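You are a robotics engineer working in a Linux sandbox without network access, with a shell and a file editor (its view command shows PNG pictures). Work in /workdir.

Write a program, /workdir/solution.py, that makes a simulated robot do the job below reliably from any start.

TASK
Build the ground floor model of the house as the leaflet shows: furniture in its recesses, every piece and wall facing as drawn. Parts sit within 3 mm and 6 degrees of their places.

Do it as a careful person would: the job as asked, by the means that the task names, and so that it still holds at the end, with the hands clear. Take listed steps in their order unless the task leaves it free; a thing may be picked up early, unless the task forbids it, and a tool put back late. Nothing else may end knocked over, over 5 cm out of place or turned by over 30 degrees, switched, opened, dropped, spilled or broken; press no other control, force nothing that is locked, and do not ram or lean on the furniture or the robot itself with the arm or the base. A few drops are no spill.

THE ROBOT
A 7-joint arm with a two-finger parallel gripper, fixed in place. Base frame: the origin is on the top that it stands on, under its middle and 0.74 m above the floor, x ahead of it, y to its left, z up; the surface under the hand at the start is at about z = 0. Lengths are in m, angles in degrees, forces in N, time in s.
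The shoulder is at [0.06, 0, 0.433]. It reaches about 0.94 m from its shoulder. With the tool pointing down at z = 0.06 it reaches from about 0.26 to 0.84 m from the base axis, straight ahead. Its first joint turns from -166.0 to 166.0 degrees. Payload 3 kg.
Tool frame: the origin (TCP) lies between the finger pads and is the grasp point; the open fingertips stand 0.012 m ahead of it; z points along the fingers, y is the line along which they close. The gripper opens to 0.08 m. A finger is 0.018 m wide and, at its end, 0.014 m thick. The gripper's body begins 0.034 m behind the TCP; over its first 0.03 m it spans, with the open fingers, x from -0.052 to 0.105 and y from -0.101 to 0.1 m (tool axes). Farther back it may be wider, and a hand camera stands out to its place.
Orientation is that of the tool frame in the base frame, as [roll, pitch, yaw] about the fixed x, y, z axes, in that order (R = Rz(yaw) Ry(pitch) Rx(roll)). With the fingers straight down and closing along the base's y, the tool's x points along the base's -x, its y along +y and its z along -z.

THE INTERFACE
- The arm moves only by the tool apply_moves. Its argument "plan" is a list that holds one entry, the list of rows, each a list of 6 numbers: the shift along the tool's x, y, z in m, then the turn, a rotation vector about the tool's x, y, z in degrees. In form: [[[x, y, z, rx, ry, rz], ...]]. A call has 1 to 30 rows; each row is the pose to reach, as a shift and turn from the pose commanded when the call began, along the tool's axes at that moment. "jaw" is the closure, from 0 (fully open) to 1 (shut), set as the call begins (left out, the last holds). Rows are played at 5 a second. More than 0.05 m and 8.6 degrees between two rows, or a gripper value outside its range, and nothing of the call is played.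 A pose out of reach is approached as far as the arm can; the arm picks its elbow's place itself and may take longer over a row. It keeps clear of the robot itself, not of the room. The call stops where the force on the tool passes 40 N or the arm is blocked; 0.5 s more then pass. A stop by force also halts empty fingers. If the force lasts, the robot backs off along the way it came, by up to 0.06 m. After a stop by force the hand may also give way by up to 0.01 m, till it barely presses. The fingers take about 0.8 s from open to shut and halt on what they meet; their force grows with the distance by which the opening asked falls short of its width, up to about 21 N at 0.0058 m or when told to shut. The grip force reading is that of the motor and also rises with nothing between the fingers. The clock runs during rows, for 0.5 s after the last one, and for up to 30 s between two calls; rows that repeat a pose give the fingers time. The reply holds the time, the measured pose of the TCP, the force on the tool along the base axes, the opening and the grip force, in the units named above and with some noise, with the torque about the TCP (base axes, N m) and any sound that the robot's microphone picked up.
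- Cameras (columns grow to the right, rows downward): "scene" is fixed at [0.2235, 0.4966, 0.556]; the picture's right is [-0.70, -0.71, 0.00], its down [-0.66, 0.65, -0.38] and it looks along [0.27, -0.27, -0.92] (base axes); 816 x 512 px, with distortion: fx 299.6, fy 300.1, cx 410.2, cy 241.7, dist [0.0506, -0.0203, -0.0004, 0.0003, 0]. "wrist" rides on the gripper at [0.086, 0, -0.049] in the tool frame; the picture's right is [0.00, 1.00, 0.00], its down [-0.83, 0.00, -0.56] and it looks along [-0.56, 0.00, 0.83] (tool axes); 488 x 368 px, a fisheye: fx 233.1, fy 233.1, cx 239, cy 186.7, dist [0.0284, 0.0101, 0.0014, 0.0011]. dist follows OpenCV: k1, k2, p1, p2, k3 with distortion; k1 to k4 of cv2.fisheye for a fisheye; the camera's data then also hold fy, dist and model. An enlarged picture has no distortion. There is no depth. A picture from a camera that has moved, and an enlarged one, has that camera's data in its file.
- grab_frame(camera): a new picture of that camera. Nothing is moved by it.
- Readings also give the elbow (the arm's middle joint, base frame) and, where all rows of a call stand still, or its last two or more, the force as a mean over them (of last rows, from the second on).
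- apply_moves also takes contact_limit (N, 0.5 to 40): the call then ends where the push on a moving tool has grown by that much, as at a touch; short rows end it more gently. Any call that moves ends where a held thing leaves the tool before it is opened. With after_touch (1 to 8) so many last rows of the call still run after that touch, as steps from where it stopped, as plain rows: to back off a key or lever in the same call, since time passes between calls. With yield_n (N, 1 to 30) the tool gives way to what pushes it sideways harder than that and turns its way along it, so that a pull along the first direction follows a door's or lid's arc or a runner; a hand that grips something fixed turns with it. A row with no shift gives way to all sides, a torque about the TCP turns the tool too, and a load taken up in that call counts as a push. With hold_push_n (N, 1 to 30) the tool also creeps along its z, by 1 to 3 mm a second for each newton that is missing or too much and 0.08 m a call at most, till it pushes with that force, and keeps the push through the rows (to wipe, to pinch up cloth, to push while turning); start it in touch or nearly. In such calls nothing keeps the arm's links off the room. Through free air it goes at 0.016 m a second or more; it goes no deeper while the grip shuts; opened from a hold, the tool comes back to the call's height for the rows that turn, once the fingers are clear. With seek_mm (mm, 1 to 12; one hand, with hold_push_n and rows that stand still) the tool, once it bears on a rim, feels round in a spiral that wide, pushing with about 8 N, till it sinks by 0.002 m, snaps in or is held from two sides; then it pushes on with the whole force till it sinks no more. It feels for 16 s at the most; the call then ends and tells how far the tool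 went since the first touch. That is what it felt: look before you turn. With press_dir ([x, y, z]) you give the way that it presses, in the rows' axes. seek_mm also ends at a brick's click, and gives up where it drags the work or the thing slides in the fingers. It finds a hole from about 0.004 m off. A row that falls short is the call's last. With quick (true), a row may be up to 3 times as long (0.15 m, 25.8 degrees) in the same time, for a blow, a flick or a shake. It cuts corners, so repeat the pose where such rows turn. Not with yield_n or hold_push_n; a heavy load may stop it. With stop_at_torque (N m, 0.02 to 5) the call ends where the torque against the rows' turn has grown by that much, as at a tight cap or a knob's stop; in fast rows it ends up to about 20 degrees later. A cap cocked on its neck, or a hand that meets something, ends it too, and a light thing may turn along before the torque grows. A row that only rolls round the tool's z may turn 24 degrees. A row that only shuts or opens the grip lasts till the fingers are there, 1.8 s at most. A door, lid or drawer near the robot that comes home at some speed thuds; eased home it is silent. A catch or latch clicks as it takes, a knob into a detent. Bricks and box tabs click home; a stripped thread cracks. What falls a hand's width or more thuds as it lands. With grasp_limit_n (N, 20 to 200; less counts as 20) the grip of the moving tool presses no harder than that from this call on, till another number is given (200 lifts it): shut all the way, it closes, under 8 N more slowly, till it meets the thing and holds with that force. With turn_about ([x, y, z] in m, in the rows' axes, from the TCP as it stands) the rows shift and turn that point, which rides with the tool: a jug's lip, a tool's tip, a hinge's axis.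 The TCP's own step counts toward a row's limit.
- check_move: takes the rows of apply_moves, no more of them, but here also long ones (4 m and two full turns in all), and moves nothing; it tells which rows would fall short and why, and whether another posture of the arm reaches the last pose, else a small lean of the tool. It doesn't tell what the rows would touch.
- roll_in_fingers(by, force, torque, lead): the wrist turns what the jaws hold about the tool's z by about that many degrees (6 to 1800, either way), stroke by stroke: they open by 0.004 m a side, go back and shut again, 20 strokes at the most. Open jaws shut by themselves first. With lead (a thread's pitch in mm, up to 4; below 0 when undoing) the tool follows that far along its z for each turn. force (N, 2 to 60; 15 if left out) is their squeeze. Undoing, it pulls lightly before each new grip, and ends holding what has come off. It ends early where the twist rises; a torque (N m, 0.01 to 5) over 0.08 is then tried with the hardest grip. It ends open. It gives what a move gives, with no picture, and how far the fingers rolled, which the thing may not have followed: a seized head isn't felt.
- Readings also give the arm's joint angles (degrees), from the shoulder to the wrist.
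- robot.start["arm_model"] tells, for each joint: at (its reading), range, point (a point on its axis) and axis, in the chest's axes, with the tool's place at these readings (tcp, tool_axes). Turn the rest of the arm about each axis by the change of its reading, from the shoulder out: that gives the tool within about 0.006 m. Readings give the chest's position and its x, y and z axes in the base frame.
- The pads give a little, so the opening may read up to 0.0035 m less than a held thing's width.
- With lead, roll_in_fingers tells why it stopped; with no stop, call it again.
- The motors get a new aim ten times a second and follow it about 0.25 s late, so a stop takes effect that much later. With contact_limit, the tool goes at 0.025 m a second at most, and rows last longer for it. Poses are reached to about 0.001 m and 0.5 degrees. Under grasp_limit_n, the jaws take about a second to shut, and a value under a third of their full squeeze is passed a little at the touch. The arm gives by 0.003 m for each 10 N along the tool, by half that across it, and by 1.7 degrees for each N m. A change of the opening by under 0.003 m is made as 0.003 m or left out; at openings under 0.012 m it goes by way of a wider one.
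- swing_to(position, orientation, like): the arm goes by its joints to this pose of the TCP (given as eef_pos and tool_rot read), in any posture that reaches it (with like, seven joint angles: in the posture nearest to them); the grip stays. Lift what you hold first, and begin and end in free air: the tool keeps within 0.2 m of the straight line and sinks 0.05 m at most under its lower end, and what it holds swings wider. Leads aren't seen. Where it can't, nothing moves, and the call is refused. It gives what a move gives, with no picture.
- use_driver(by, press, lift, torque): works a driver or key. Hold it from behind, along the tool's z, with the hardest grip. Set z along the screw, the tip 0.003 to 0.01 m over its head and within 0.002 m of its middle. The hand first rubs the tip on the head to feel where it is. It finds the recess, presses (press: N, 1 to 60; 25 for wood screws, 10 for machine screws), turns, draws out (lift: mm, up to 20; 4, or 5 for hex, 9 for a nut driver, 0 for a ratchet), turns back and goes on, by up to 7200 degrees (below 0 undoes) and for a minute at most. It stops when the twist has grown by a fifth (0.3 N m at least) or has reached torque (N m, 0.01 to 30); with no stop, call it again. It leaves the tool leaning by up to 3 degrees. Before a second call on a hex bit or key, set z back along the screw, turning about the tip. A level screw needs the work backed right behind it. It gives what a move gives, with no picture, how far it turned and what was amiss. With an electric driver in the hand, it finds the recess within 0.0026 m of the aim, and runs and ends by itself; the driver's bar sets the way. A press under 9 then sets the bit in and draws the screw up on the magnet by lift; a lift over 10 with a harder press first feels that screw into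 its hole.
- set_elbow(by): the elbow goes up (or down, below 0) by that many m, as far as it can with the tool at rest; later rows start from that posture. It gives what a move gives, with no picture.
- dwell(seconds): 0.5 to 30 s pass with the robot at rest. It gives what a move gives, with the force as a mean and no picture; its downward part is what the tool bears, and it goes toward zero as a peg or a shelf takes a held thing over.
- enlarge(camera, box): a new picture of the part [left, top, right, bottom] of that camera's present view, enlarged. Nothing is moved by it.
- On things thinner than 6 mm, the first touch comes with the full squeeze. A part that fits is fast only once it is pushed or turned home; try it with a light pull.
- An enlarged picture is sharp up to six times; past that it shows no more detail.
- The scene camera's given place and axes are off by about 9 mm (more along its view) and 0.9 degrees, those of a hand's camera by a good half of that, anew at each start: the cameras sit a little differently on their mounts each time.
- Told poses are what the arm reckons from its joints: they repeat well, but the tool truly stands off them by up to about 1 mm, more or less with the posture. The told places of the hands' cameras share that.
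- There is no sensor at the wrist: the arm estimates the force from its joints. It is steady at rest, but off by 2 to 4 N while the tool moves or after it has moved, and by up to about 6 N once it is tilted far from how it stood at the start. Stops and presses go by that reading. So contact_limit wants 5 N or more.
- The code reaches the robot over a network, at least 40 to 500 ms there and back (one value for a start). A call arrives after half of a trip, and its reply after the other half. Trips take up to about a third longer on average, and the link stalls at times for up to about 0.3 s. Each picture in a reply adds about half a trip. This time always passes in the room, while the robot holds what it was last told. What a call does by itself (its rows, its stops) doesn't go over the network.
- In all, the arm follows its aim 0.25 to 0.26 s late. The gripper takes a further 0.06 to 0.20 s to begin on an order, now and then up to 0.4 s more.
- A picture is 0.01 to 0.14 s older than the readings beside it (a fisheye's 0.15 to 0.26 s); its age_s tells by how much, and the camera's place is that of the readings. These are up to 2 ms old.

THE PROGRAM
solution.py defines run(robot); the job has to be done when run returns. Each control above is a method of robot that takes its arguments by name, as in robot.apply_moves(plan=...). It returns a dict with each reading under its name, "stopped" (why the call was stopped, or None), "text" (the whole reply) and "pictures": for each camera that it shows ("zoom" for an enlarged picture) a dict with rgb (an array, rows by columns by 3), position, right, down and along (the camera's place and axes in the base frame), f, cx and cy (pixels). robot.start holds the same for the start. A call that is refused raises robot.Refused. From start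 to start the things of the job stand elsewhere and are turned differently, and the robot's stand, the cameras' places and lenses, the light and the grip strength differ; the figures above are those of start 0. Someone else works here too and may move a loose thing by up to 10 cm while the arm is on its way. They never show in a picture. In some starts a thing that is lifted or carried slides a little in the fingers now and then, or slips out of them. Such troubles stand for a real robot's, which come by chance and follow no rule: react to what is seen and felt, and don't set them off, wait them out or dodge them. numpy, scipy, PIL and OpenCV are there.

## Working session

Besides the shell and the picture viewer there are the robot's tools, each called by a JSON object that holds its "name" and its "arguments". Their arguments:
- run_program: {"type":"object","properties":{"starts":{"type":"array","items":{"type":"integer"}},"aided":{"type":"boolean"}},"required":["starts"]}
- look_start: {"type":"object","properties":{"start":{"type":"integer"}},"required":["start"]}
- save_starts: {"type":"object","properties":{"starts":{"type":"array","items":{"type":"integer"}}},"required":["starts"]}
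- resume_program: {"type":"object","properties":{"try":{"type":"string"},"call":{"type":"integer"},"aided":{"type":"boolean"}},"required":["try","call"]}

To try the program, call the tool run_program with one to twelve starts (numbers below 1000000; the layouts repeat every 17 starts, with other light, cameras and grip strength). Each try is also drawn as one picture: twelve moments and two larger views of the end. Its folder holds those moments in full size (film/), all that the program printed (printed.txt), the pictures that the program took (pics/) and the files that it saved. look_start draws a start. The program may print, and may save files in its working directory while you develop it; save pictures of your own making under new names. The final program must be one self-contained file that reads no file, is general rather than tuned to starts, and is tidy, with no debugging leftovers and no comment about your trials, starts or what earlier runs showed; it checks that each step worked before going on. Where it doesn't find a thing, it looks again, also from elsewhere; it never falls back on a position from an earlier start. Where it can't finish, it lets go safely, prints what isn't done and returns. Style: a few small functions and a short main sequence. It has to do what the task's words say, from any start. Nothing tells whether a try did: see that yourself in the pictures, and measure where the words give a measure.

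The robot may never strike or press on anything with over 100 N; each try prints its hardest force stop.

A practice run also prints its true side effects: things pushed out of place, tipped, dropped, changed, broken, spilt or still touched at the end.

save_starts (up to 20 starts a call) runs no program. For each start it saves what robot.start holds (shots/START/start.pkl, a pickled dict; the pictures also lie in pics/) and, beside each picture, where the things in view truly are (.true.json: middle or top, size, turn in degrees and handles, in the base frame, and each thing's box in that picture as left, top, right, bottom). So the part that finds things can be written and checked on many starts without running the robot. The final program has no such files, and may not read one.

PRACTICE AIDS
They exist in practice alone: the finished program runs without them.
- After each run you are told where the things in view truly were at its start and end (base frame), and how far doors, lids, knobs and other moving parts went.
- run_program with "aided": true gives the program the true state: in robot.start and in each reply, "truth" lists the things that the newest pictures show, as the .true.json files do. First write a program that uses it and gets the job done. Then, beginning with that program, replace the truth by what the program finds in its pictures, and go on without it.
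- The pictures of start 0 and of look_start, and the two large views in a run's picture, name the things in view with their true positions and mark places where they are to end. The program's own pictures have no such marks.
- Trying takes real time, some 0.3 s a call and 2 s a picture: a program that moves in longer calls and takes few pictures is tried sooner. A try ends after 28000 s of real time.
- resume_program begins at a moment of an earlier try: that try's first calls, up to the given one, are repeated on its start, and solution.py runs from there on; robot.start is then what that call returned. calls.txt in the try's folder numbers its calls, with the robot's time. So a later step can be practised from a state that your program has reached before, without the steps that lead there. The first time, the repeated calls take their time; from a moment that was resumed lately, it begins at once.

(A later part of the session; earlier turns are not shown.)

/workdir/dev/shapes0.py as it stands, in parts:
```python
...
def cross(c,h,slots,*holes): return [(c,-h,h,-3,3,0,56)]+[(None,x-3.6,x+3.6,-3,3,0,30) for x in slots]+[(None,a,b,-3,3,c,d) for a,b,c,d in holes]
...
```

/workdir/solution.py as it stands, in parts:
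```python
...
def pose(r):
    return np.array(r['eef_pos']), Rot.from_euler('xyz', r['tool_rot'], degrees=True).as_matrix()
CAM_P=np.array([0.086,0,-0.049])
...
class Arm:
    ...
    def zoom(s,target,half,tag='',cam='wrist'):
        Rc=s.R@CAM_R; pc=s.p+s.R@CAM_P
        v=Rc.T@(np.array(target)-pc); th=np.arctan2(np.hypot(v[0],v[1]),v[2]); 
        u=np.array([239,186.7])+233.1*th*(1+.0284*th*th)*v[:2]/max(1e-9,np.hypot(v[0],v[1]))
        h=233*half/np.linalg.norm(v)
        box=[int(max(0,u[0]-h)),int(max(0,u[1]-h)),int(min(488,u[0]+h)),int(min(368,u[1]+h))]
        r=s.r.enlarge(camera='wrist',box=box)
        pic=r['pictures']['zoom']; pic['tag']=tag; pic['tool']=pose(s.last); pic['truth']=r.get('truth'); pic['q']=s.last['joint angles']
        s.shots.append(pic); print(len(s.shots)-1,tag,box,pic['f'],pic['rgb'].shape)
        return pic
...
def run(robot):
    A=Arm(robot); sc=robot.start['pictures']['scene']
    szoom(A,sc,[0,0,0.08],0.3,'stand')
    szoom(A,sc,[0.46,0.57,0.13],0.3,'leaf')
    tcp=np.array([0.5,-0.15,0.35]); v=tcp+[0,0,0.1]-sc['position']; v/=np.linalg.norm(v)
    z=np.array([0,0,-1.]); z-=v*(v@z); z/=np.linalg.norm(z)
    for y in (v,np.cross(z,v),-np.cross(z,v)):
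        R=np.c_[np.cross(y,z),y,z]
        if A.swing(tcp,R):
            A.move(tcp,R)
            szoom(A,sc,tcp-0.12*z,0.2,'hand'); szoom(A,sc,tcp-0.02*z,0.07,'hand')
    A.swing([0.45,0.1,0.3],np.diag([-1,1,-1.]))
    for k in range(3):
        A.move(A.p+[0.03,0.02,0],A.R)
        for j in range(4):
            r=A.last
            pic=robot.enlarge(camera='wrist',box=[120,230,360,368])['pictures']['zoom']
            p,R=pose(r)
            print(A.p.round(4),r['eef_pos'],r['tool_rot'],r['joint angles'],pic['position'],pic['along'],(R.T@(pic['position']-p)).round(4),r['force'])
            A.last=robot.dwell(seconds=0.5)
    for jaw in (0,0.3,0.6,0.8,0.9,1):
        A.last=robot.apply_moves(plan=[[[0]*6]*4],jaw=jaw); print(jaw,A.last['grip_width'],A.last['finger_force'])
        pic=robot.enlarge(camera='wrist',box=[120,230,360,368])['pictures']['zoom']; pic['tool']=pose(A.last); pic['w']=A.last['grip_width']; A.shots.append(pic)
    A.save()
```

View /workdir/pics/a.png

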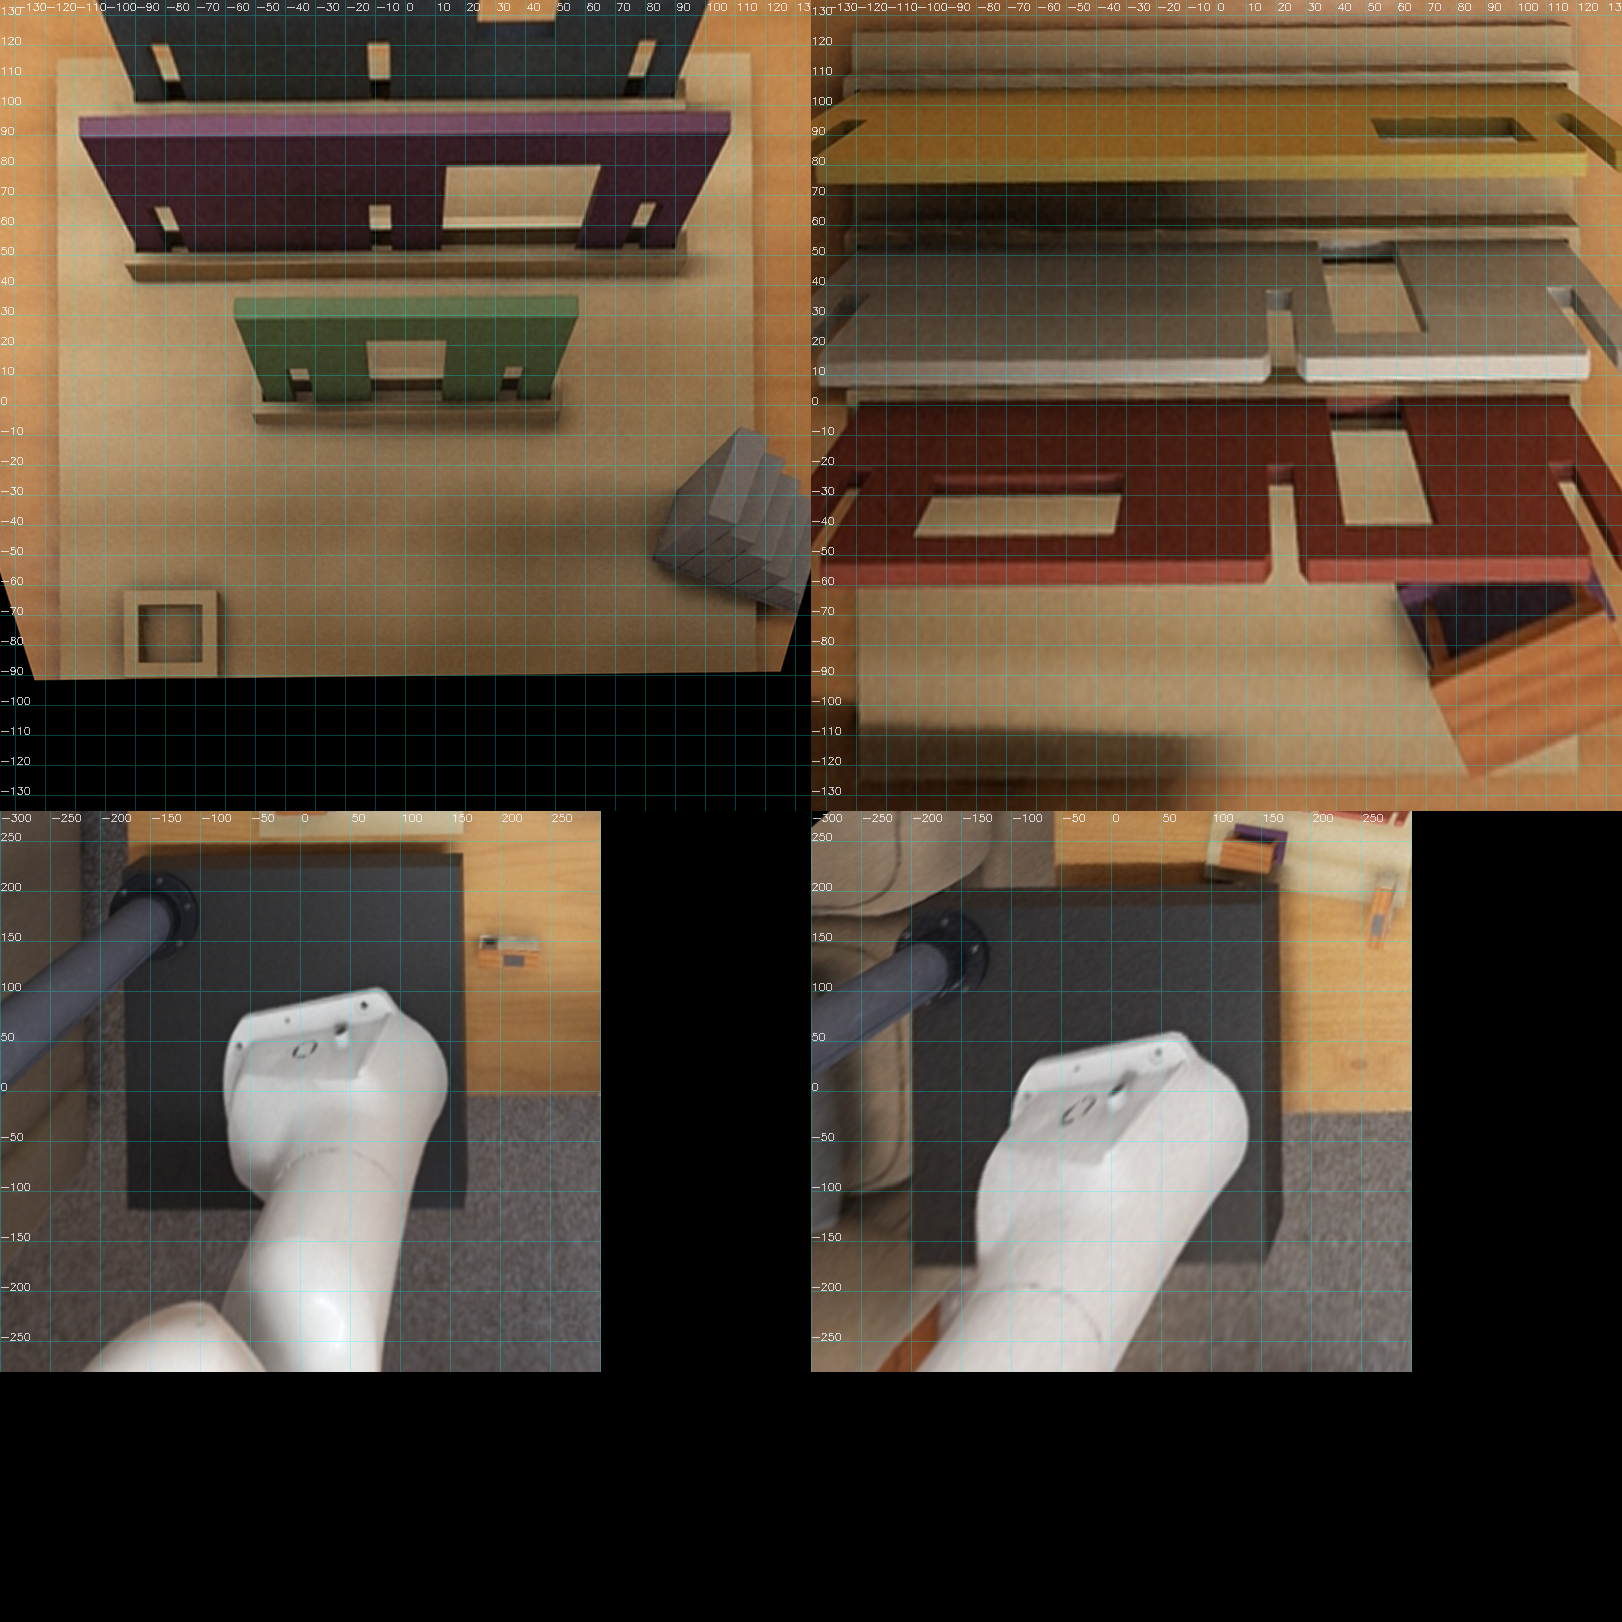

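```bash
cd /workdir; mkdir -p src
cat > build <<'EOF'
#!/bin/bash
cd /workdir; cat src/*.py > solution.py; cp solution.py dev/sol.py
for h in "$@"; do cat dev/hook_$h.py >> solution.py; done
python3 -c "import ast;ast.parse(open('/workdir/solution.py').read())"
EOF
chmod +x build
cat > src/10_geometry.py <<'EOF'
"""Builds the ground floor of the house model.

Every thing is a set of coloured blocks whose edges are fitted to enlarged pictures of the hand camera.
Poses are 4 x 4 matrices in the base frame; a box is a pose whose axes are scaled to its half sizes.
"""
import itertools

import cv2
import numpy as np
from numpy.linalg import inv, norm
from scipy.optimize import least_squares
from scipy.spatial.transform import Rotation

MM = 1e-3


class Trouble(Exception):
    """A step did not work."""


# ---------------------------------------------------------------- geometry

def frame(place=(0, 0, 0), turn=(0, 0, 0)):
    """Pose(s) from a place and a rotation vector in degrees."""
    place, turn = np.broadcast_arrays(np.asarray(place, float), np.asarray(turn, float))
    T = np.tile(np.eye(4), place.shape[:-1] + (1, 1))
    T[..., :3, :3] = Rotation.from_rotvec(np.array(turn).reshape(-1, 3), degrees=True).as_matrix().reshape(turn.shape + (3,))
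    T[..., :3, 3] = place
    return T


def turned(axis, degrees):
    return frame(turn=np.multiply.outer(degrees, np.eye(3)['xyz'.index(axis)]))


def raised(T, height):
    return frame((0, 0, height)) @ T


def turn_of(T):
    return Rotation.from_matrix(T[..., :3, :3]).as_rotvec(degrees=True)


def apply(T, points):
    return points @ np.swapaxes(T[..., :3, :3], -1, -2) + (T[:, None, :3, 3] if T.ndim > 2 else T[:3, 3])


def unit(v):
    return v / (norm(v, axis=-1, keepdims=True) + 1e-12)


def between(A, B, share):
    """The poses at these shares of the straight way from A to B."""
    step = inv(A) @ B
    return A @ frame(np.multiply.outer(share, step[:3, 3]), np.multiply.outer(share, turn_of(step)))


def boxes(*spans):
    """Boxes from (x0, x1, y0, y1, z0, z1) in mm."""
    spans = np.reshape(spans, (-1, 3, 2)) * MM
    B = frame(spans.mean(2))
    B[:, :3, :3] *= np.diff(spans)[:, None, :, 0] / 2
    return B


def clearance(movers, fixed, far=0.03):
    """For each row of moving boxes, a lower bound of its gap to the fixed boxes (separating axes)."""
    half = norm(fixed[:, :3, :3], axis=1)
    inside = np.einsum('fij,nkfi->nkfj', fixed[:, :3, :3] / half[:, None], movers[:, :, None, :3, 3] - fixed[:, :3, 3])
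    rough = norm(np.maximum(abs(inside) - half, 0), axis=3) - norm(movers[..., :3, :3], axis=(2, 3))[..., None]
    n, k, f = np.nonzero(rough < far)
    A, B = np.swapaxes(movers[n, k], 1, 2)[..., :3], np.swapaxes(fixed[f], 1, 2)[..., :3]
    crossed = np.cross(A[:, :3, None], B[:, None, :3]).reshape(-1, 9, 3) + 1e-11
    axes = np.concatenate([A[:, :3], B[:, :3], crossed], 1)
    axes /= norm(axes, axis=2, keepdims=True)
    spans = abs(axes @ np.swapaxes(np.concatenate([A[:, 3:] - B[:, 3:], A[:, :3], B[:, :3]], 1), 1, 2))
    gaps = np.full(len(movers), far)
    np.minimum.at(gaps, n, (spans[..., 0] - spans[..., 1:].sum(2)).max(1))
    return gaps


def carve(box, hole):
    """What is left of a span (3 x 2) without the hole, as spans."""
    box, rest = box.copy(), []
    if (np.minimum(box[:, 1], hole[:, 1]) <= np.maximum(box[:, 0], hole[:, 0])).any():
        return [box]
    for axis in (2, 1, 0):
        for side, sign in ((0, 1), (1, -1)):
            if sign * box[axis, side] < sign * hole[axis, side]:
                rest.append(box.copy())
                rest[-1][axis, 1 - side] = box[axis, side] = hole[axis, side]
    return rest


class Shape:
    """Blocks (colour, x0, x1, y0, y1, z0, z1) in mm; a later one replaces earlier ones, and no colour cuts a hole.

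    Edges and faces are sampled about every `step` mm. `rounding` is the radius of the edges above the plinth.
    """

    def __init__(self, step, *blocks, rounding=0.0):
        solids = []
        for colour, *span in blocks:
            span = np.reshape(span, (3, 2)).astype(float)
            solids = [(c, s) for c, old in solids for s in carve(old, span)] + [(colour, span)] * bool(colour)
        self.colours = [None] + sorted({c for c, _ in solids})
        self.paint = np.array([self.colours.index(c) for c, _ in solids])
        self.boxes = boxes(*[s for _, s in solids])
        self.low, self.high = np.array([s for _, s in solids]).transpose(2, 0, 1) * MM
        low, high = self.low.min(0), self.high.max(0)
        self.size, self.middle, self.hull = high - low, (high + low) / 2, boxes(np.c_[low, high] / MM)
        self.corners = np.array([[a[0], b[1], c[2]] for pair in zip(self.low, self.high)
                                 for a, b, c in itertools.product(pair, repeat=3)])
        cuts = [np.unique(np.r_[self.low[:, a], self.high[:, a]]) for a in range(3)]
        counts = np.ceil(self.size / step / MM).astype(int)
        runs = [np.linspace(low[a], high[a], 2 * counts[a] + 1)[1::2] + 0.03 * MM for a in range(3)]
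        self.edges, self.along, self.inward = map(np.vstack, zip(*[self.edges_along(a, cuts, runs) for a in range(3)]))
        self.faces, self.normals, self.tints = map(np.concatenate, zip(*[self.faces_across(a, cuts, runs) for a in range(3)]))
        self.inward *= rounding * MM * (self.edges[:, 2:] > 3.5 * MM)

    def colour_at(self, points):
        return (((points[:, None] > self.low) & (points[:, None] < self.high)).all(2) * self.paint).max(1)

    def edges_along(self, axis, cuts, runs):
        """Points on creases and colour borders, their direction, and at outer creases the way into the block."""
        P = np.stack(np.meshgrid(*[runs[a] if a == axis else cuts[a] for a in range(3)]), -1).reshape(-1, 3)
        around = np.roll([[0, 1, 1], [0, 1, -1], [0, -1, -1], [0, -1, 1]], axis, 1)
        ring = np.array([self.colour_at(P + 1e-6 * way) for way in around])
        filled = (ring > 0).sum(0)
        real = (filled % 2 == 1) | (filled == 2) & (ring.sum(0) != 2 * ring.max(0))
        inward = ((ring > 0) & (filled == 1)).T @ around.astype(float)
        return P[real], np.tile(np.eye(3)[axis], (real.sum(), 1)), inward[real]

    def faces_across(self, axis, cuts, runs):
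        """Points on the faces, their normals and their colours."""
        P = np.stack(np.meshgrid(*[cuts[a] if a == axis else runs[a] for a in range(3)]), -1).reshape(-1, 3)
        under, over = (self.colour_at(P + sign * 1e-6 * np.eye(3)[axis]) for sign in (-1, 1))
        real = (under > 0) != (over > 0)
        return P[real], np.outer(np.sign(under - over), np.eye(3)[axis])[real], (under + over)[real]

    def hides(self, eye, points):
        """Which points lie behind the blocks, seen from the eye."""
        ray = points - eye + 1e-12
        a, b = (self.low - eye)[:, None] / ray, (self.high - eye)[:, None] / ray
        enter, leave = np.minimum(a, b).max(2), np.maximum(a, b).min(2)
        return ((enter < leave - 1e-6) & (leave > 0) & (enter < 1 - 0.4 * MM / norm(ray, axis=1))).any(0)

    def outline(self, eye):
        """The edge points where they show from the eye: a rounded edge lies inside the sharp one."""
        across = unit(np.cross(self.along, self.edges - eye))
        depth = across * self.inward
        grazed = abs(depth.sum(1)) > abs(depth).sum(1) - 1e-9
        radius = abs(self.inward).max(1, keepdims=True)
        out = np.where(grazed[:, None], -np.sign(depth.sum(1))[:, None] * across, -unit(self.inward))
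        return self.edges + self.inward + radius * out


EOF
cat > src/20_things.py <<'EOF'
# ---------------------------------------------------------------- the kit, as the leaflet shows it

def both(colour, x0, x1, *rest):
    return (colour, x0, x1, *rest), (colour, -x1, -x0, *rest)


def hollow(x, y, length, width, z0, z1):
    return None, x - length / 2, x + length / 2, y - width / 2, y + width / 2, z0, z1


def wall(colour, length, height, slots, *openings):
    """Long walls are notched from above, cross walls slotted from below."""
    span = (34.5, 63) if height == 63 else (0, 29)
    return Shape(3, (colour, -length / 2, length / 2, -3, 3, 0, height), *[hollow(x, 0, 7.2, 6, *span) for x in slots],
                 *[(None, x0, x1, -3, 3, z0, z1) for x0, x1, z0, z1 in openings])


def board(*holders):
    blocks = [('board', -120, 120, -125, 125, 0, 8)]
    for x, y, length, width in holders:
        blocks += [('board', *hollow(x, y, length + 10, width + 10, 8, 17)[1:]), hollow(x, y, length, width, 8, 17)]
    return Shape(6, *blocks)


SHAPES = {
    'base': Shape(3, ('base', -122, 122, -95, 95, 0, 18), *[hollow(0, y, 228, 7.2, 11, 18) for y in (76.1, -8, -76.1)],
                  hollow(66.1, 53.1, 49.6, 29.6, 14, 18), hollow(18.1, 58.1, 21.6, 19.6, 14, 18),
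                  hollow(-48, 33.2, 63.6, 39.6, 14, 18), hollow(79, -42, 27.6, 55.6, 14, 18),
                  hollow(-48, -58, 69.6, 21.6, 14, 18)),
    'sofa': Shape(1.5, ('beige', -24, 24, -14, 14, 0, 15), ('beige', -24, 24, 6, 14, 0, 33),
                  *both('beige', 18, 24, -14, 6, 0, 24), rounding=2),
    'table': Shape(1.5, ('rug', -31, 31, -19, 19, 0, 3.5), ('teak', -28, 28, -15, 15, 25.5, 30),
                   *both('teak', 21.8, 25.2, 9.4, 12.8, 3.5, 25.5), *both('teak', 21.8, 25.2, -12.8, -9.4, 3.5, 25.5)),
    'cabinet': Shape(1.5, ('teak', -10, 10, -9, 9, 0, 3.2), ('teak', -8, 8, -6.5, 6.5, 3.2, 58),
                     ('pane', -5.6, 5.6, -6.5, -6, 7, 28.8), ('pane', -5.6, 5.6, -6.5, -6, 32.6, 54.3)),
    'kitchen': Shape(1.5, ('cream', -34, 34, -10, 10, 0, 30.5), ('teak', -34, 34, -10, 10, 30.5, 33),
                     ('steel', -6, 18, -6.5, 6.5, 32, 33)),
    'staircase': Shape(1.5, *[('grey', -13, 13, 9 * k - 27, 27, 0, 11.2 + 8.16 * k) for k in range(6)]),
    'lounge wall': wall('yellow', 226, 63, (-100, 100), (46, 86, 37, 56)),
    'spine wall': wall('white', 226, 63, (-100, 20, 100), (34, 58, 7, 54)),
    'front door wall': wall('red', 226, 63, (-100, 20, 100), (-76, -24, 37, 56), (36, 60, 7, 54)),
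    'kitchen wall': wall('green', 94, 56, (-34, 34), (-12, 12, 0, 45)),
    'patio door wall': wall('purple', 178, 56, (-76, -8, 76), (12, 56.5, 0, 45)),
    'gable wall': wall('blue', 178, 56, (-76, -8, 76), (22, 46, 30, 47)),
    'long board': board(*[(0, y, 228, 7.6) for y in (5, 55, 105)]),
    'cross board': board((0, 5, 96, 7.6), (0, 55, 180, 7.6), (0, 105, 180, 7.6), (-78, -77, 21.6, 19.6)),
    'leaflet': Shape(8, ('paper', -210, 210, 0, 2, 0, 297)),
}
PLACES = {name: frame(np.multiply(place, MM), (0, 0, yaw)) for name, place, yaw in (
    ('sofa', (66.1, 53.1, 14), 0), ('table', (-48, 33.2, 14), 0), ('cabinet', (18.1, 58.1, 14), 0),
    ('kitchen', (-48, -58, 14), 0), ('staircase', (79, -42, 14), 0),
    ('lounge wall', (0, 76.1, 11), 0), ('spine wall', (0, -8, 11), 0), ('front door wall', (0, -76.1, 11), 0),
    ('kitchen wall', (20, -42, 18), 90), ('patio door wall', (-100, 0, 18), 90), ('gable wall', (100, 0, 18), 90))}

CAMERA = frame((0.086, 0, -0.049), (0, -34.15, 0)) @ turned('z', 90)
SHOULDER = np.array([0.06, 0, 0.433])
TABLE_TOP = boxes((-1500, 1500, -1500, 1500, -100, 0))
STAND = boxes((-205, 165, -185, 185, 0, 102), (-100, 160, -100, 100, 0, 560), (-200, -100, 80, 180, 0, 900))
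BEHIND_LEAFLET = boxes((-215, 215, -3, 130, 0, 300))
HAND = ((-25, 25, -102, 102, -60, -34), (-32, 32, -104, 106, -155, -60), (-53, -25, -19, 19, -84, -43),
        (73, 113, -16, 16, -88, -43), (30, 85, -7, 7, -103, -68), (-45, 45, -45, 45, -290, -112))


def fingers(opening):
    """Spans of the two fingers, which flare out toward the hand."""
    y = opening / MM / 2
    return [(-w, w, *sorted((side * (y + a), side * (y + b))), z0, z1) for side in (1, -1)
            for w, a, b, z0, z1 in ((9, 0, 14, -8, 12), (10, 4, 20, -17, -8), (11, 4, 27, -36, -17))]


EOF
cat > src/40_arm.py <<'EOF'
# ---------------------------------------------------------------- the arm

def reading(reply):
    T = frame(reply['eef_pos'])
    T[:3, :3] = Rotation.from_euler('xyz', reply['tool_rot'], degrees=True).as_matrix()
    return T


class Arm:
    """Kinematics, clearance and moves. `pose` is the tool's pose, `load` the boxes of what it holds."""

    def __init__(self, robot):
        model = robot.start['arm_model']
        self.robot, self.rest, self.trim, self.mount = robot, reading(robot.start), np.eye(4), np.eye(4)
        self.at, (self.least, self.most) = np.array(model['at']), np.array(model['range']).T
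        self.points, self.axes = np.add(model['point'], robot.start['chest position']), unit(np.array(model['axis']))
        self.note(robot.start)

    def note(self, reply):
        self.reply, self.pose, self.joints = reply, reading(reply) @ self.trim, np.array(reply['joint angles'])
        self.opening = reply['grip_width']

    def links(self, joints):
        """Tool poses and the points and axes of the joints, for rows of joint angles."""
        T, points, axes = np.tile(np.eye(4), (len(joints), 1, 1)), [], []
        for point, axis, angle in zip(self.points, self.axes, (joints - self.at).T):
            points.append(T[:, :3, :3] @ point + T[:, :3, 3])
            axes.append(T[:, :3, :3] @ axis)
            T = T @ frame(point, np.outer(angle, axis)) @ frame(-point)
        return T @ self.rest, np.stack(points, 1), np.stack(axes, 1)

    def solve(self, goals, seed=None):
        """Joint angles for these tool poses, elbow up, and how many degrees they keep from their limits."""
        if seed is None:
            seed = np.tile([0.0, 20, 0, 110, 0, 50, 0], (len(goals), 1))
            seed[:, 0] = np.degrees(np.arctan2(*(goals[:, :2, 3] - 0.2 * goals[:, :2, 2] - SHOULDER[:2]).T[::-1]))
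            seed[:, 6] = (turn_of(inv(self.links(seed)[0]) @ goals)[:, 2] + 225) % 360 - 225
        joints = np.array(np.broadcast_to(seed, (len(goals), 7)))
        for round_ in range(24):
            T, points, axes = self.links(joints)
            miss = np.c_[goals[:, :3, 3] - T[:, :3, 3], 0.3 * np.radians(turn_of(goals @ inv(T)))]
            J = np.concatenate([np.cross(axes, T[:, None, :3, 3] - points), 0.3 * axes], 2)
            wish = np.radians(joints * [0, 0, -0.3, 0, 0, 0, 0]) * (round_ < 16)
            push = np.linalg.solve(np.swapaxes(J, 1, 2) @ J + 2e-4 * np.eye(6), (miss - np.einsum('nj,njk->nk', wish, J))[..., None])
            step = np.degrees(wish + (J @ push)[..., 0])
            joints += step / np.maximum(1, abs(step).max(1, keepdims=True) / 25)
            joints[:, :6] = np.clip(joints[:, :6], self.least[:6], self.most[:6])
        spare = np.minimum(joints - self.least, self.most - joints) - [0, 0, 0, 24, 0, 0, 0] * (joints < 90)
        return joints, np.where(norm(miss, axis=1) < 0.5 * MM, spare.min(1), -99)

    def limbs(self, joints):
        """Boxes round the wrist and the forearm."""
        _, points, axes = self.links(joints)
        forearm = points[:, 4] - points[:, 3]
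        B = np.stack([frame(points[:, 5]), frame(points[:, 4] - forearm * 0.6)], 1)
        B[:, 0, :3, :3] = np.stack([0.056 * axes[:, 6], 0.1 * axes[:, 5], 0.056 * np.cross(axes[:, 5], axes[:, 6])], 2)
        B[:, 1, :3, :3] = np.stack([0.4 * forearm, 0.08 * axes[:, 3], 0.07 * unit(np.cross(forearm, axes[:, 3]))], 2)
        return B

    def move(self, goals, step=0.04, **options):
        """Takes the tool through these poses in rows of `step`; tells whether it got there unstopped."""
        path = [self.pose]
        for goal in np.reshape(goals, (-1, 4, 4)):
            way = inv(path[-1]) @ goal
            count = int(max(norm(way[:3, 3]) / step, norm(turn_of(way)) / min(8, 400 * step))) + 1
            path += list(between(path[-1], goal, np.arange(1, count + 1) / count))
        path += path[-1:] * 2
        for first in range(0, len(path) - 1, 30):
            rows = inv(path[first]) @ np.array(path[first + 1:first + 31])
            self.note(self.robot.apply_moves(plan=[np.c_[rows[:, :3, 3], turn_of(rows)].tolist()], **options))
            if self.reply['stopped'] or 'out of reach' in self.reply['text']:
                return False
        return True

    def grip(self, opening):
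        jaw = float(np.clip(1 - opening / 0.08, 0, 1))
        self.note(self.robot.apply_moves(plan=[[[0.0] * 6] * 6], jaw=jaw))

    def settle_elbow(self, joints):
        """The arm picks its own posture on the way; brings it back to the planned one."""
        if abs(self.joints - joints).max() > 12:
            try:
                self.note(self.robot.swing_to(position=self.reply['eef_pos'], orientation=self.reply['tool_rot'],
                                              like=joints.tolist()))
            except self.robot.Refused:
                pass

    def picture(self, points):
        """An enlarged picture of the hand camera that takes in these points."""
        wrist = self.robot.start['pictures']['wrist']
        Y = apply(inv(self.pose @ CAMERA @ self.mount), points)
        angle = np.arctan2(norm(Y[:, :2], axis=1), Y[:, 2])[:, None]
        u = unit(Y[:, :2]) * angle * (1 + wrist['dist'][0] * angle ** 2) * wrist['f'] + [wrist['cx'], wrist['cy']]
        size = np.array(wrist['rgb'].shape[1::-1])
        low = np.clip(u.min(0), 0, size - 60)
        high = np.clip(u.max(0), low + 60, size)
        zoom = self.robot.enlarge(camera='wrist', box=[int(v) for v in (*low, *high)])['pictures']['zoom']
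        view = View(zoom, self.mount, self.opening)
        self.pose = view.told @ inv(CAMERA)
        self.trim = inv(reading(self.reply)) @ self.pose
        return view


EOF
cat > src/30_vision.py <<'EOF'
# ---------------------------------------------------------------- seeing

class View:
    def __init__(self, picture, mount, opening):
        self.told = frame(picture['position'])
        self.told[:3, :3] = Rotation.from_matrix(np.c_[picture['right'], picture['down'], picture['along']]).as_matrix()
        self.pose = self.told @ mount
        self.picture, self.opening = picture, opening


EOF
cat > src/50_bench.py <<'EOF'
# ---------------------------------------------------------------- the bench

class Bench:
    """The arm and what it knows of the things round it."""

    def __init__(self, robot):
        self.arm, self.poses, self.held, self.hold = Arm(robot), {}, None, None

    def obstacles(self, *but):
        """Boxes of all that is known, but for the named things and the held one."""
        found = [TABLE_TOP, STAND]
        for name, T in self.poses.items():
            if name == 'leaflet':
                upright = frame(T[:3, 3], (0, 0, np.degrees(np.arctan2(T[1, 0], T[0, 0]))))
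                found += [T @ BEHIND_LEAFLET, upright @ boxes((-1500, 1500, 190, 400, 0, 1500))]
            elif name not in (*but, self.held):
                found.append(T @ (SHAPES[name].hull if name == 'base' or 'wall' in name else SHAPES[name].boxes))
        return np.concatenate(found)

    def gaps(self, joints):
        """How far the arm, the open hand and its load keep from everything, at these joint angles."""
        hand = boxes(*HAND, *fingers(self.arm.opening))
        if self.held:
            hand = np.concatenate([hand, self.hold @ SHAPES[self.held].hull])
        return clearance(np.concatenate([self.arm.links(joints)[0][:, None] @ hand, self.arm.limbs(joints)], 1), self.obstacles())

    def route(self, joints):
        """A clear way to these joint angles: straight in the joints, over higher ground if need be."""
        arm = self.arm
        ends = np.array([arm.joints, joints])
        tools = arm.links(ends)[0]
        needed = min(0.015, self.gaps(ends).min() - 0.002)
        for height, pull in ((0, 0), (0.17, 0), (0.24, 0), (0.24, 0.1), (0.34, 0.1), (0.42, 0.1)):
            high = tools.copy()
            high[:, 2, 3] = np.maximum(high[:, 2, 3], height)
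            outward = high[:, :2, 3] - SHOULDER[:2]
            high[:, :2, 3] -= unit(outward) * np.clip(norm(outward, axis=1, keepdims=True) - 0.5, -pull, pull)
            over, spare = arm.solve(high, ends)
            stops = [ends[0], *over, ends[1]]
            way = np.vstack([np.linspace(a, b, int(abs(b - a).max() / 3.5) + 2)[1:] for a, b in zip(stops, stops[1:])
                             if abs(b - a).max() > 0.5] + [ends[1:]])
            if spare.min() > -1 and self.gaps(way).min() >= needed:
                return way
        return None

    def travel(self, goal, joints):
        way = self.route(joints)
        if way is None:
            return False
        if not self.arm.move([*self.arm.links(way)[0][:-1], goal], step=0.048):
            raise Trouble('the arm was stopped on its way: ' + self.arm.reply['text'])
        self.arm.settle_elbow(joints)
        return True

    def look(self, target, radius, distance, heading=None, steepness=60):
        """A picture of a ball round the target, from about this heading and this many degrees above it."""
        headings, slopes = (a.ravel() for a in np.meshgrid(np.arange(-180, 180, 15.0), [40, 50, 60, 70, 80, 90]))
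        goals = (frame(target) @ turned('z', headings + 90) @ turned('x', 90 + slopes) @ turned('y', 180) @ turned('z', 180)
                 @ turned('x', 180) @ frame((0, 0, -distance)))
        goals = frame(target) @ turned('z', headings + 90) @ turned('x', 90 + slopes) @ turned('y', 180) @ frame((0, 0, -distance))
        goals = goals @ inv(CAMERA)
        joints, spare = self.arm.solve(goals)
        cost = abs(joints - self.arm.joints).max(1) / 4 + abs(slopes - steepness) * 1.5 + abs(joints[:, 4]) / 4
        if heading is not None:
            cost += abs((headings - heading + 180) % 360 - 180)
        fine = (spare > 6) & (self.gaps(joints) > 0.02)
        for i in np.flatnonzero(fine)[np.argsort(cost[fine])][:12]:
            if self.travel(goals[i], joints[i]):
                return self.arm.picture(target + np.r_[np.eye(3), -np.eye(3)] @ (goals[i] @ CAMERA)[:3, :3].T * [radius])
        raise Trouble('no place to look from')


EOF
python3 - <<'EOF'
import sys; sys.path.insert(0,'/workdir/dev')
import subprocess; subprocess.run('/workdir/build')
from sol import *
print(CAMERA.round(3))
for h,s in ((0,56),(90,40)):
    for a in (90,-90):
        for b in (90+s,-90-s,90-s,s-90,270-s):
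            G=turned('z',h+a)@turned('x',b); 
            if np.allclose(G[:3,2],[np.cos(np.radians(h))*np.cos(np.radians(s)),np.sin(np.radians(h))*np.cos(np.radians(s)),-np.sin(np.radians(s))]): print(h,s,a,b,(G@inv(CAMERA))[:3,:3].round(2).tolist())
EOF
```

```text
[[ 0.    -0.828 -0.561  0.086]
 [ 1.     0.     0.     0.   ]
 [ 0.    -0.561  0.828 -0.049]
 [ 0.     0.     0.     1.   ]]
0 56 90 146 [[-1.0, 0.0, -0.0], [0.0, 1.0, 0.0], [0.0, 0.0, -1.0]]
0 56 -90 -146 [[0.37, 0.0, 0.93], [-0.0, -1.0, 0.0], [0.93, -0.0, -0.37]]
0 56 -90 214 [[0.37, 0.0, 0.93], [-0.0, -1.0, 0.0], [0.93, -0.0, -0.37]]
90 40 90 130 [[-0.0, -1.0, -0.0], [-0.96, 0.0, 0.27], [-0.27, 0.0, -0.96]]
90 40 -90 -130 [[0.0, 1.0, 0.0], [0.1, -0.0, 0.99], [0.99, -0.0, -0.1]]
90 40 -90 230 [[0.0, 1.0, 0.0], [0.1, -0.0, 0.99], [0.99, -0.0, -0.1]]
```

```bash
cd /workdir; python3 - <<'EOF'
s=open('src/50_bench.py').read()
a=s.index("        goals = (frame(target)"); b=s.index("        joints, spare = self.arm.solve(goals)")
s=s[:a]+"        goals = frame(target) @ turned('z', headings + 90) @ turned('x', 90 + slopes) @ frame((0, 0, -distance)) @ inv(CAMERA)\n"+s[b:]
open('src/50_bench.py','w').write(s)
EOF
cat > dev/truth.py <<'EOF'
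import json, numpy as np
def truth_poses(things, frame, turned, SHAPES):
    "approximate poses (tilt ignored) in my frames"
    P={}; info={}
    for t in things:
        n=t['name'].replace('model ','')
        if n=='parts board': continue
        yaw=t['yaw']+(180 if n=='kitchen' else 0)
        if n=='leaflet': P[n]=frame((*t['centre'][:2],0),(0,0,yaw))@frame((0,-0.0955,0.001))@turned('x',-27)
        else: P[n]=frame(t['centre'],(0,0,yaw))@frame(-SHAPES[n].middle)
        info[n]=t
    for b,w in (('long board','spine wall'),('cross board','patio door wall')):
        if w in P: P[b]=P[w]@frame((0,-0.055,-0.008))
    return P,info
EOF
cat dev/truth.py > dev/hook_collect.py; cat >> dev/hook_collect.py <<'EOF'
import pickle, time
def run(robot):
    t0=time.time()
    B=Bench(robot); A=B.arm; shots=[]
    def keep(tag,v): 
        p=dict(v.picture); p.update(tag=tag,opening=v.opening,eef=reading(A.reply),q=A.joints); shots.append(p); print(len(shots)-1,tag,round(v.picture['f']),A.joints,A.reply['time'])
    P,info=truth_poses(robot.start['truth'],frame,turned,SHAPES)
    def polar(r,a): return np.array([0.06+r*np.cos(np.radians(a)),r*np.sin(np.radians(a)),0])
    for r,a,h,s in [(0.63,a,a,60) for a in (-25,10,45,80,115)]+[(0.28,a,a+180,70) for a in (100,40,-20)]:
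        try: keep('survey',B.look(polar(r,a),0.27,0.5,h,s))
        except Trouble as e: print('T',r,a,e)
    things=robot.grab_frame(camera='scene')['truth']+robot.start['truth']
    P,info=truth_poses(things,frame,turned,SHAPES)
    if 'leaflet' not in P: P['leaflet']=frame((0.47,0.47,0))@turned('x',-27)
    B.poses=P
    c=P['base'][:3,3]+[0,0,0.018]; az=np.degrees(np.arctan2(c[1],c[0]-0.06))
    for h,s in ((az+180,70),(az-90,60),(az,60),(az+90,70)):
        try: keep('base',B.look(c,0.15,0.28,h,s))
        except Trouble as e: print('T base',h,e)
    for n in ('sofa','table','cabinet','kitchen','staircase'):
        c=np.array(info[n]['centre'])+np.random.uniform(-.005,.005,3); az=np.degrees(np.arctan2(c[1],c[0]-0.06))
        for h in (az+50,az-70):
            try: keep(n,B.look(c,0.06,0.2,h,60))
            except Trouble as e: print('T',n,h,e)
    pickle.dump(dict(shots=shots,things=things),open('shots.pkl','wb'))
    print('real',time.time()-t0)
EOF
./build collect
```

```text
(no output)
```

{"name": "run_program", "arguments": {"starts": [0,1], "aided": true}}

```text
start 0: the program ran to its end; ended at 174 s after 64 calls; force stops 0; side effects: none; picture: runs/007_start0/film.png
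truly, at the start (base frame, m): model base middle [0.433, 0.259, 0.009], turned 93.0 degrees; front door wall middle [0.104, 0.322, 0.04], turned -2.0 degrees; spine wall middle [0.106, 0.372, 0.04], turned -2.0 degrees; lounge wall middle [0.108, 0.422, 0.04], turned -2.0 degrees; kitchen wall middle [0.681, 0.308, 0.036], turned -2.0 degrees; patio door wall middle [0.683, 0.358, 0.036], turned -2.0 degrees; gable wall middle [0.685, 0.408, 0.036], turned -2.0 degrees; model table middle [0.042, 0.244, 0.023], turned -2.0 degrees; model kitchen middle [0.204, 0.121, 0.017], turned -44.0 degrees; model cabinet middle [0.658, 0.139, 0.029], turned -65.0 degrees; model sofa middle [0.779, 0.154, 0.02], turned -10.0 degrees; model staircase middle [0.78, 0.224, 0.034], turned -6.0 degrees; parts board middle [0.68, 0.303, 0.009], turned -2.0 degrees; leaflet middle [0.419, 0.578, 0.133], turned 2.0 degrees
truly, at the end (base frame, m): model base middle [0.433, 0.259, 0.009], turned 93.0 degrees; front door wall middle [0.104, 0.322, 0.04], turned -2.0 degrees; spine wall middle [0.106, 0.372, 0.04], turned -2.0 degrees; lounge wall middle [0.108, 0.422, 0.04], turned -2.0 degrees; kitchen wall middle [0.681, 0.308, 0.036], turned -2.0 degrees; patio door wall middle [0.683, 0.358, 0.036], turned -2.0 degrees; gable wall middle [0.685, 0.408, 0.036], turned -2.0 degrees; model table middle [0.042, 0.244, 0.023], turned -2.0 degrees; model kitchen middle [0.204, 0.121, 0.017], turned -44.0 degrees; model cabinet middle [0.658, 0.139, 0.029], turned -65.0 degrees; model sofa middle [0.779, 0.154, 0.02], turned -10.0 degrees; model staircase middle [0.78, 0.224, 0.034], turned -6.0 degrees; parts board middle [0.68, 0.303, 0.009], turned -2.0 degrees
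0 survey 415 [-22.8  -8.6  -0.6 135.9   0.7  56.8   6.3] 5.8
1 survey 413 [  7.4  -8.3   0.9 135.8  -0.5  56.7  -6.2] 11.4
2 survey 415 [ 42.4  -8.9   2.3 136.3   0.6  56.6  -0.7] 17.3
3 survey 415 [ 76.3  -8.8   5.3 136.2   1.6  56.5   5.6] 23.2
4 survey 414 [ 95.9 -17.    7.8 152.6   8.4  39.5 -37.5] 27.9
5 survey 413 [ 100.1  -15.3    1.7  145.     0.9   46.2 -183.9] 41.3
6 survey 415 [  42.2  -15.4   -0.3  145.2    0.    45.9 -183.2] 48.8
7 survey 416 [ -17.8  -15.1   -0.5  144.8    0.7   46.2 -184.1] 56.1
8 base 416 [  30.7   16.4    3.2  138.    -4.    21.2 -172.5] 63.2
9 base 417 [ 41.6  10.8   0.2 145.1  10.2  23.5  92.4] 84.6
10 base 418 [ 28.   10.2   6.5 140.7   0.2  43.5   4.3] 91.8
11 base 418 [ 24.4   9.4   8.7 144.4 -31.9  30.6 -58.8] 98.1
12 sofa 793 [  9.9  55.    2.7  76.7  -7.1  51.2 -44.1] 104.7
13 sofa 785 [13.2 55.5 -0.3 76.2  5.4 49.4 69.5] 115.7
14 table 793 [100.   15.3   2.3 152.5 -14.9  46.2  -4.1] 129.2
15 table 787 [ 83.2  13.3  -2.8 156.5  29.5  42.9   7.8] 134.2
16 cabinet 793 [ 1.180e+01  3.640e+01 -1.000e-01  1.117e+02 -5.800e+00  3.490e+01
 -4.350e+01] 142.0
17 cabinet 785 [1.370e+01 3.680e+01 1.000e-01 1.113e+02 6.900e+00 3.320e+01 6.800e+01] 152.9
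T kitchen 90.10301826921756 no place to look from
T kitchen -29.896981730782443 no place to look from
18 staircase 793 [ 16.7  56.8   0.6  71.5  -3.7  55.  -40.7] 163.7
19 staircase 785 [18.4 56.9 -0.2 71.8  4.7 53.  60.4] 173.9
real 85.71068620681763

start 1: the program ran to its end; ended at 155 s after 55 calls; force stops 0; side effects: none; picture: runs/007_start1/film.png
truly, at the start (base frame, m): model base middle [0.491, 0.097, 0.009], turned -131.0 degrees; front door wall middle [0.717, 0.326, 0.04], turned -158.0 degrees; spine wall middle [0.736, 0.28, 0.04], turned -158.0 degrees; lounge wall middle [0.754, 0.233, 0.04], turned -158.0 degrees; kitchen wall middle [0.302, -0.112, 0.036], turned -136.0 degrees; patio door wall middle [0.337, -0.148, 0.036], turned -136.0 degrees; gable wall middle [0.372, -0.184, 0.036], turned -136.0 degrees; model table middle [0.744, 0.423, 0.023], turned -158.0 degrees; model kitchen middle [0.593, 0.39, 0.025], turned 143.0 degrees; model cabinet middle [0.27, -0.091, 0.037], turned -29.0 degrees; model sofa middle [0.186, -0.046, 0.025], turned 136.0 degrees; model staircase middle [0.269, 0.001, 0.034], turned 176.0 degrees; parts board middle [0.716, 0.331, 0.009], turned -158.0 degrees
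truly, at the end (base frame, m): model base middle [0.491, 0.097, 0.009], turned -131.0 degrees; lounge wall middle [0.754, 0.233, 0.04], turned -158.0 degrees; kitchen wall middle [0.302, -0.112, 0.036], turned -136.0 degrees; patio door wall middle [0.337, -0.148, 0.036], turned -136.0 degrees; gable wall middle [0.372, -0.184, 0.036], turned -136.0 degrees; model kitchen middle [0.593, 0.39, 0.025], turned 143.0 degrees; model cabinet middle [0.27, -0.091, 0.037], turned -29.0 degrees; model sofa middle [0.186, -0.046, 0.025], turned 136.0 degrees; model staircase middle [0.269, 0.001, 0.034], turned 176.0 degrees; parts board middle [0.298, -0.109, 0.009], turned -136.0 degrees; leaflet middle [0.737, -0.066, 0.133], turned -134.0 degrees
0 survey 413 [-21.2  -8.7  -2.1 136.    0.2  56.7   6.7] 7.0
1 survey 414 [  8.   -8.4   0.2 135.8  -0.5  56.8  -6.4] 12.9
2 survey 414 [ 40.1  -8.5   4.8 135.9   0.8  56.8  -0.4] 19.0
3 survey 415 [ 79.5  -8.5   2.  135.7   1.1  57.1   6. ] 25.4
4 survey 415 [ 97.3 -17.    6.2 152.7   8.1  39.3 -37.4] 30.2
5 survey 412 [ 100.3  -14.9    1.6  144.5    0.5   46.7 -183.5] 43.8
6 survey 413 [ 4.250e+01 -1.540e+01 -7.000e-01  1.452e+02 -1.000e-01  4.590e+01
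 -1.830e+02] 51.5
7 survey 414 [ -17.7  -15.4   -0.4  145.1    0.    46.  -182.9] 59.5
8 base 418 [   2.5    9.8    8.7  152.3   -6.8    4.  -177. ] 65.0
9 base 416 [ 19.9   8.7   0.3 148.3  10.3  23.   85.4] 87.1
10 base 418 [  8.7   8.5   3.9 143.2  -1.5  42.4  -0.8] 94.2
11 base 417 [  5.2   8.    5.3 146.8 -32.4  28.1 -65.5] 100.8
T sofa 28.748836657503183 no place to look from
T sofa -91.25116334249682 no place to look from
12 table 785 [ 29.6  63.2  -0.4  63.    6.   50.1 -49. ] 109.8
13 table 785 [36.  67.7 -1.1 54.1 -5.5 56.1 68.5] 121.6
T cabinet 26.696171356396064 no place to look from
T cabinet -93.30382864360394 no place to look from
14 kitchen 787 [ 34.7  42.6   1.1 100.6  -5.7  39.5 -50. ] 133.5
15 kitchen 785 [ 37.1  42.5   0.3 101.    5.5  38.   63.4] 144.9
16 staircase 793 [  9.   12.   -3.6 157.5  -6.8  44.6  -3.2] 150.8
17 staircase 792 [  1.7  12.2  -6.5 157.3  10.   44.8   0.5] 154.4
real 76.99682593345642
```

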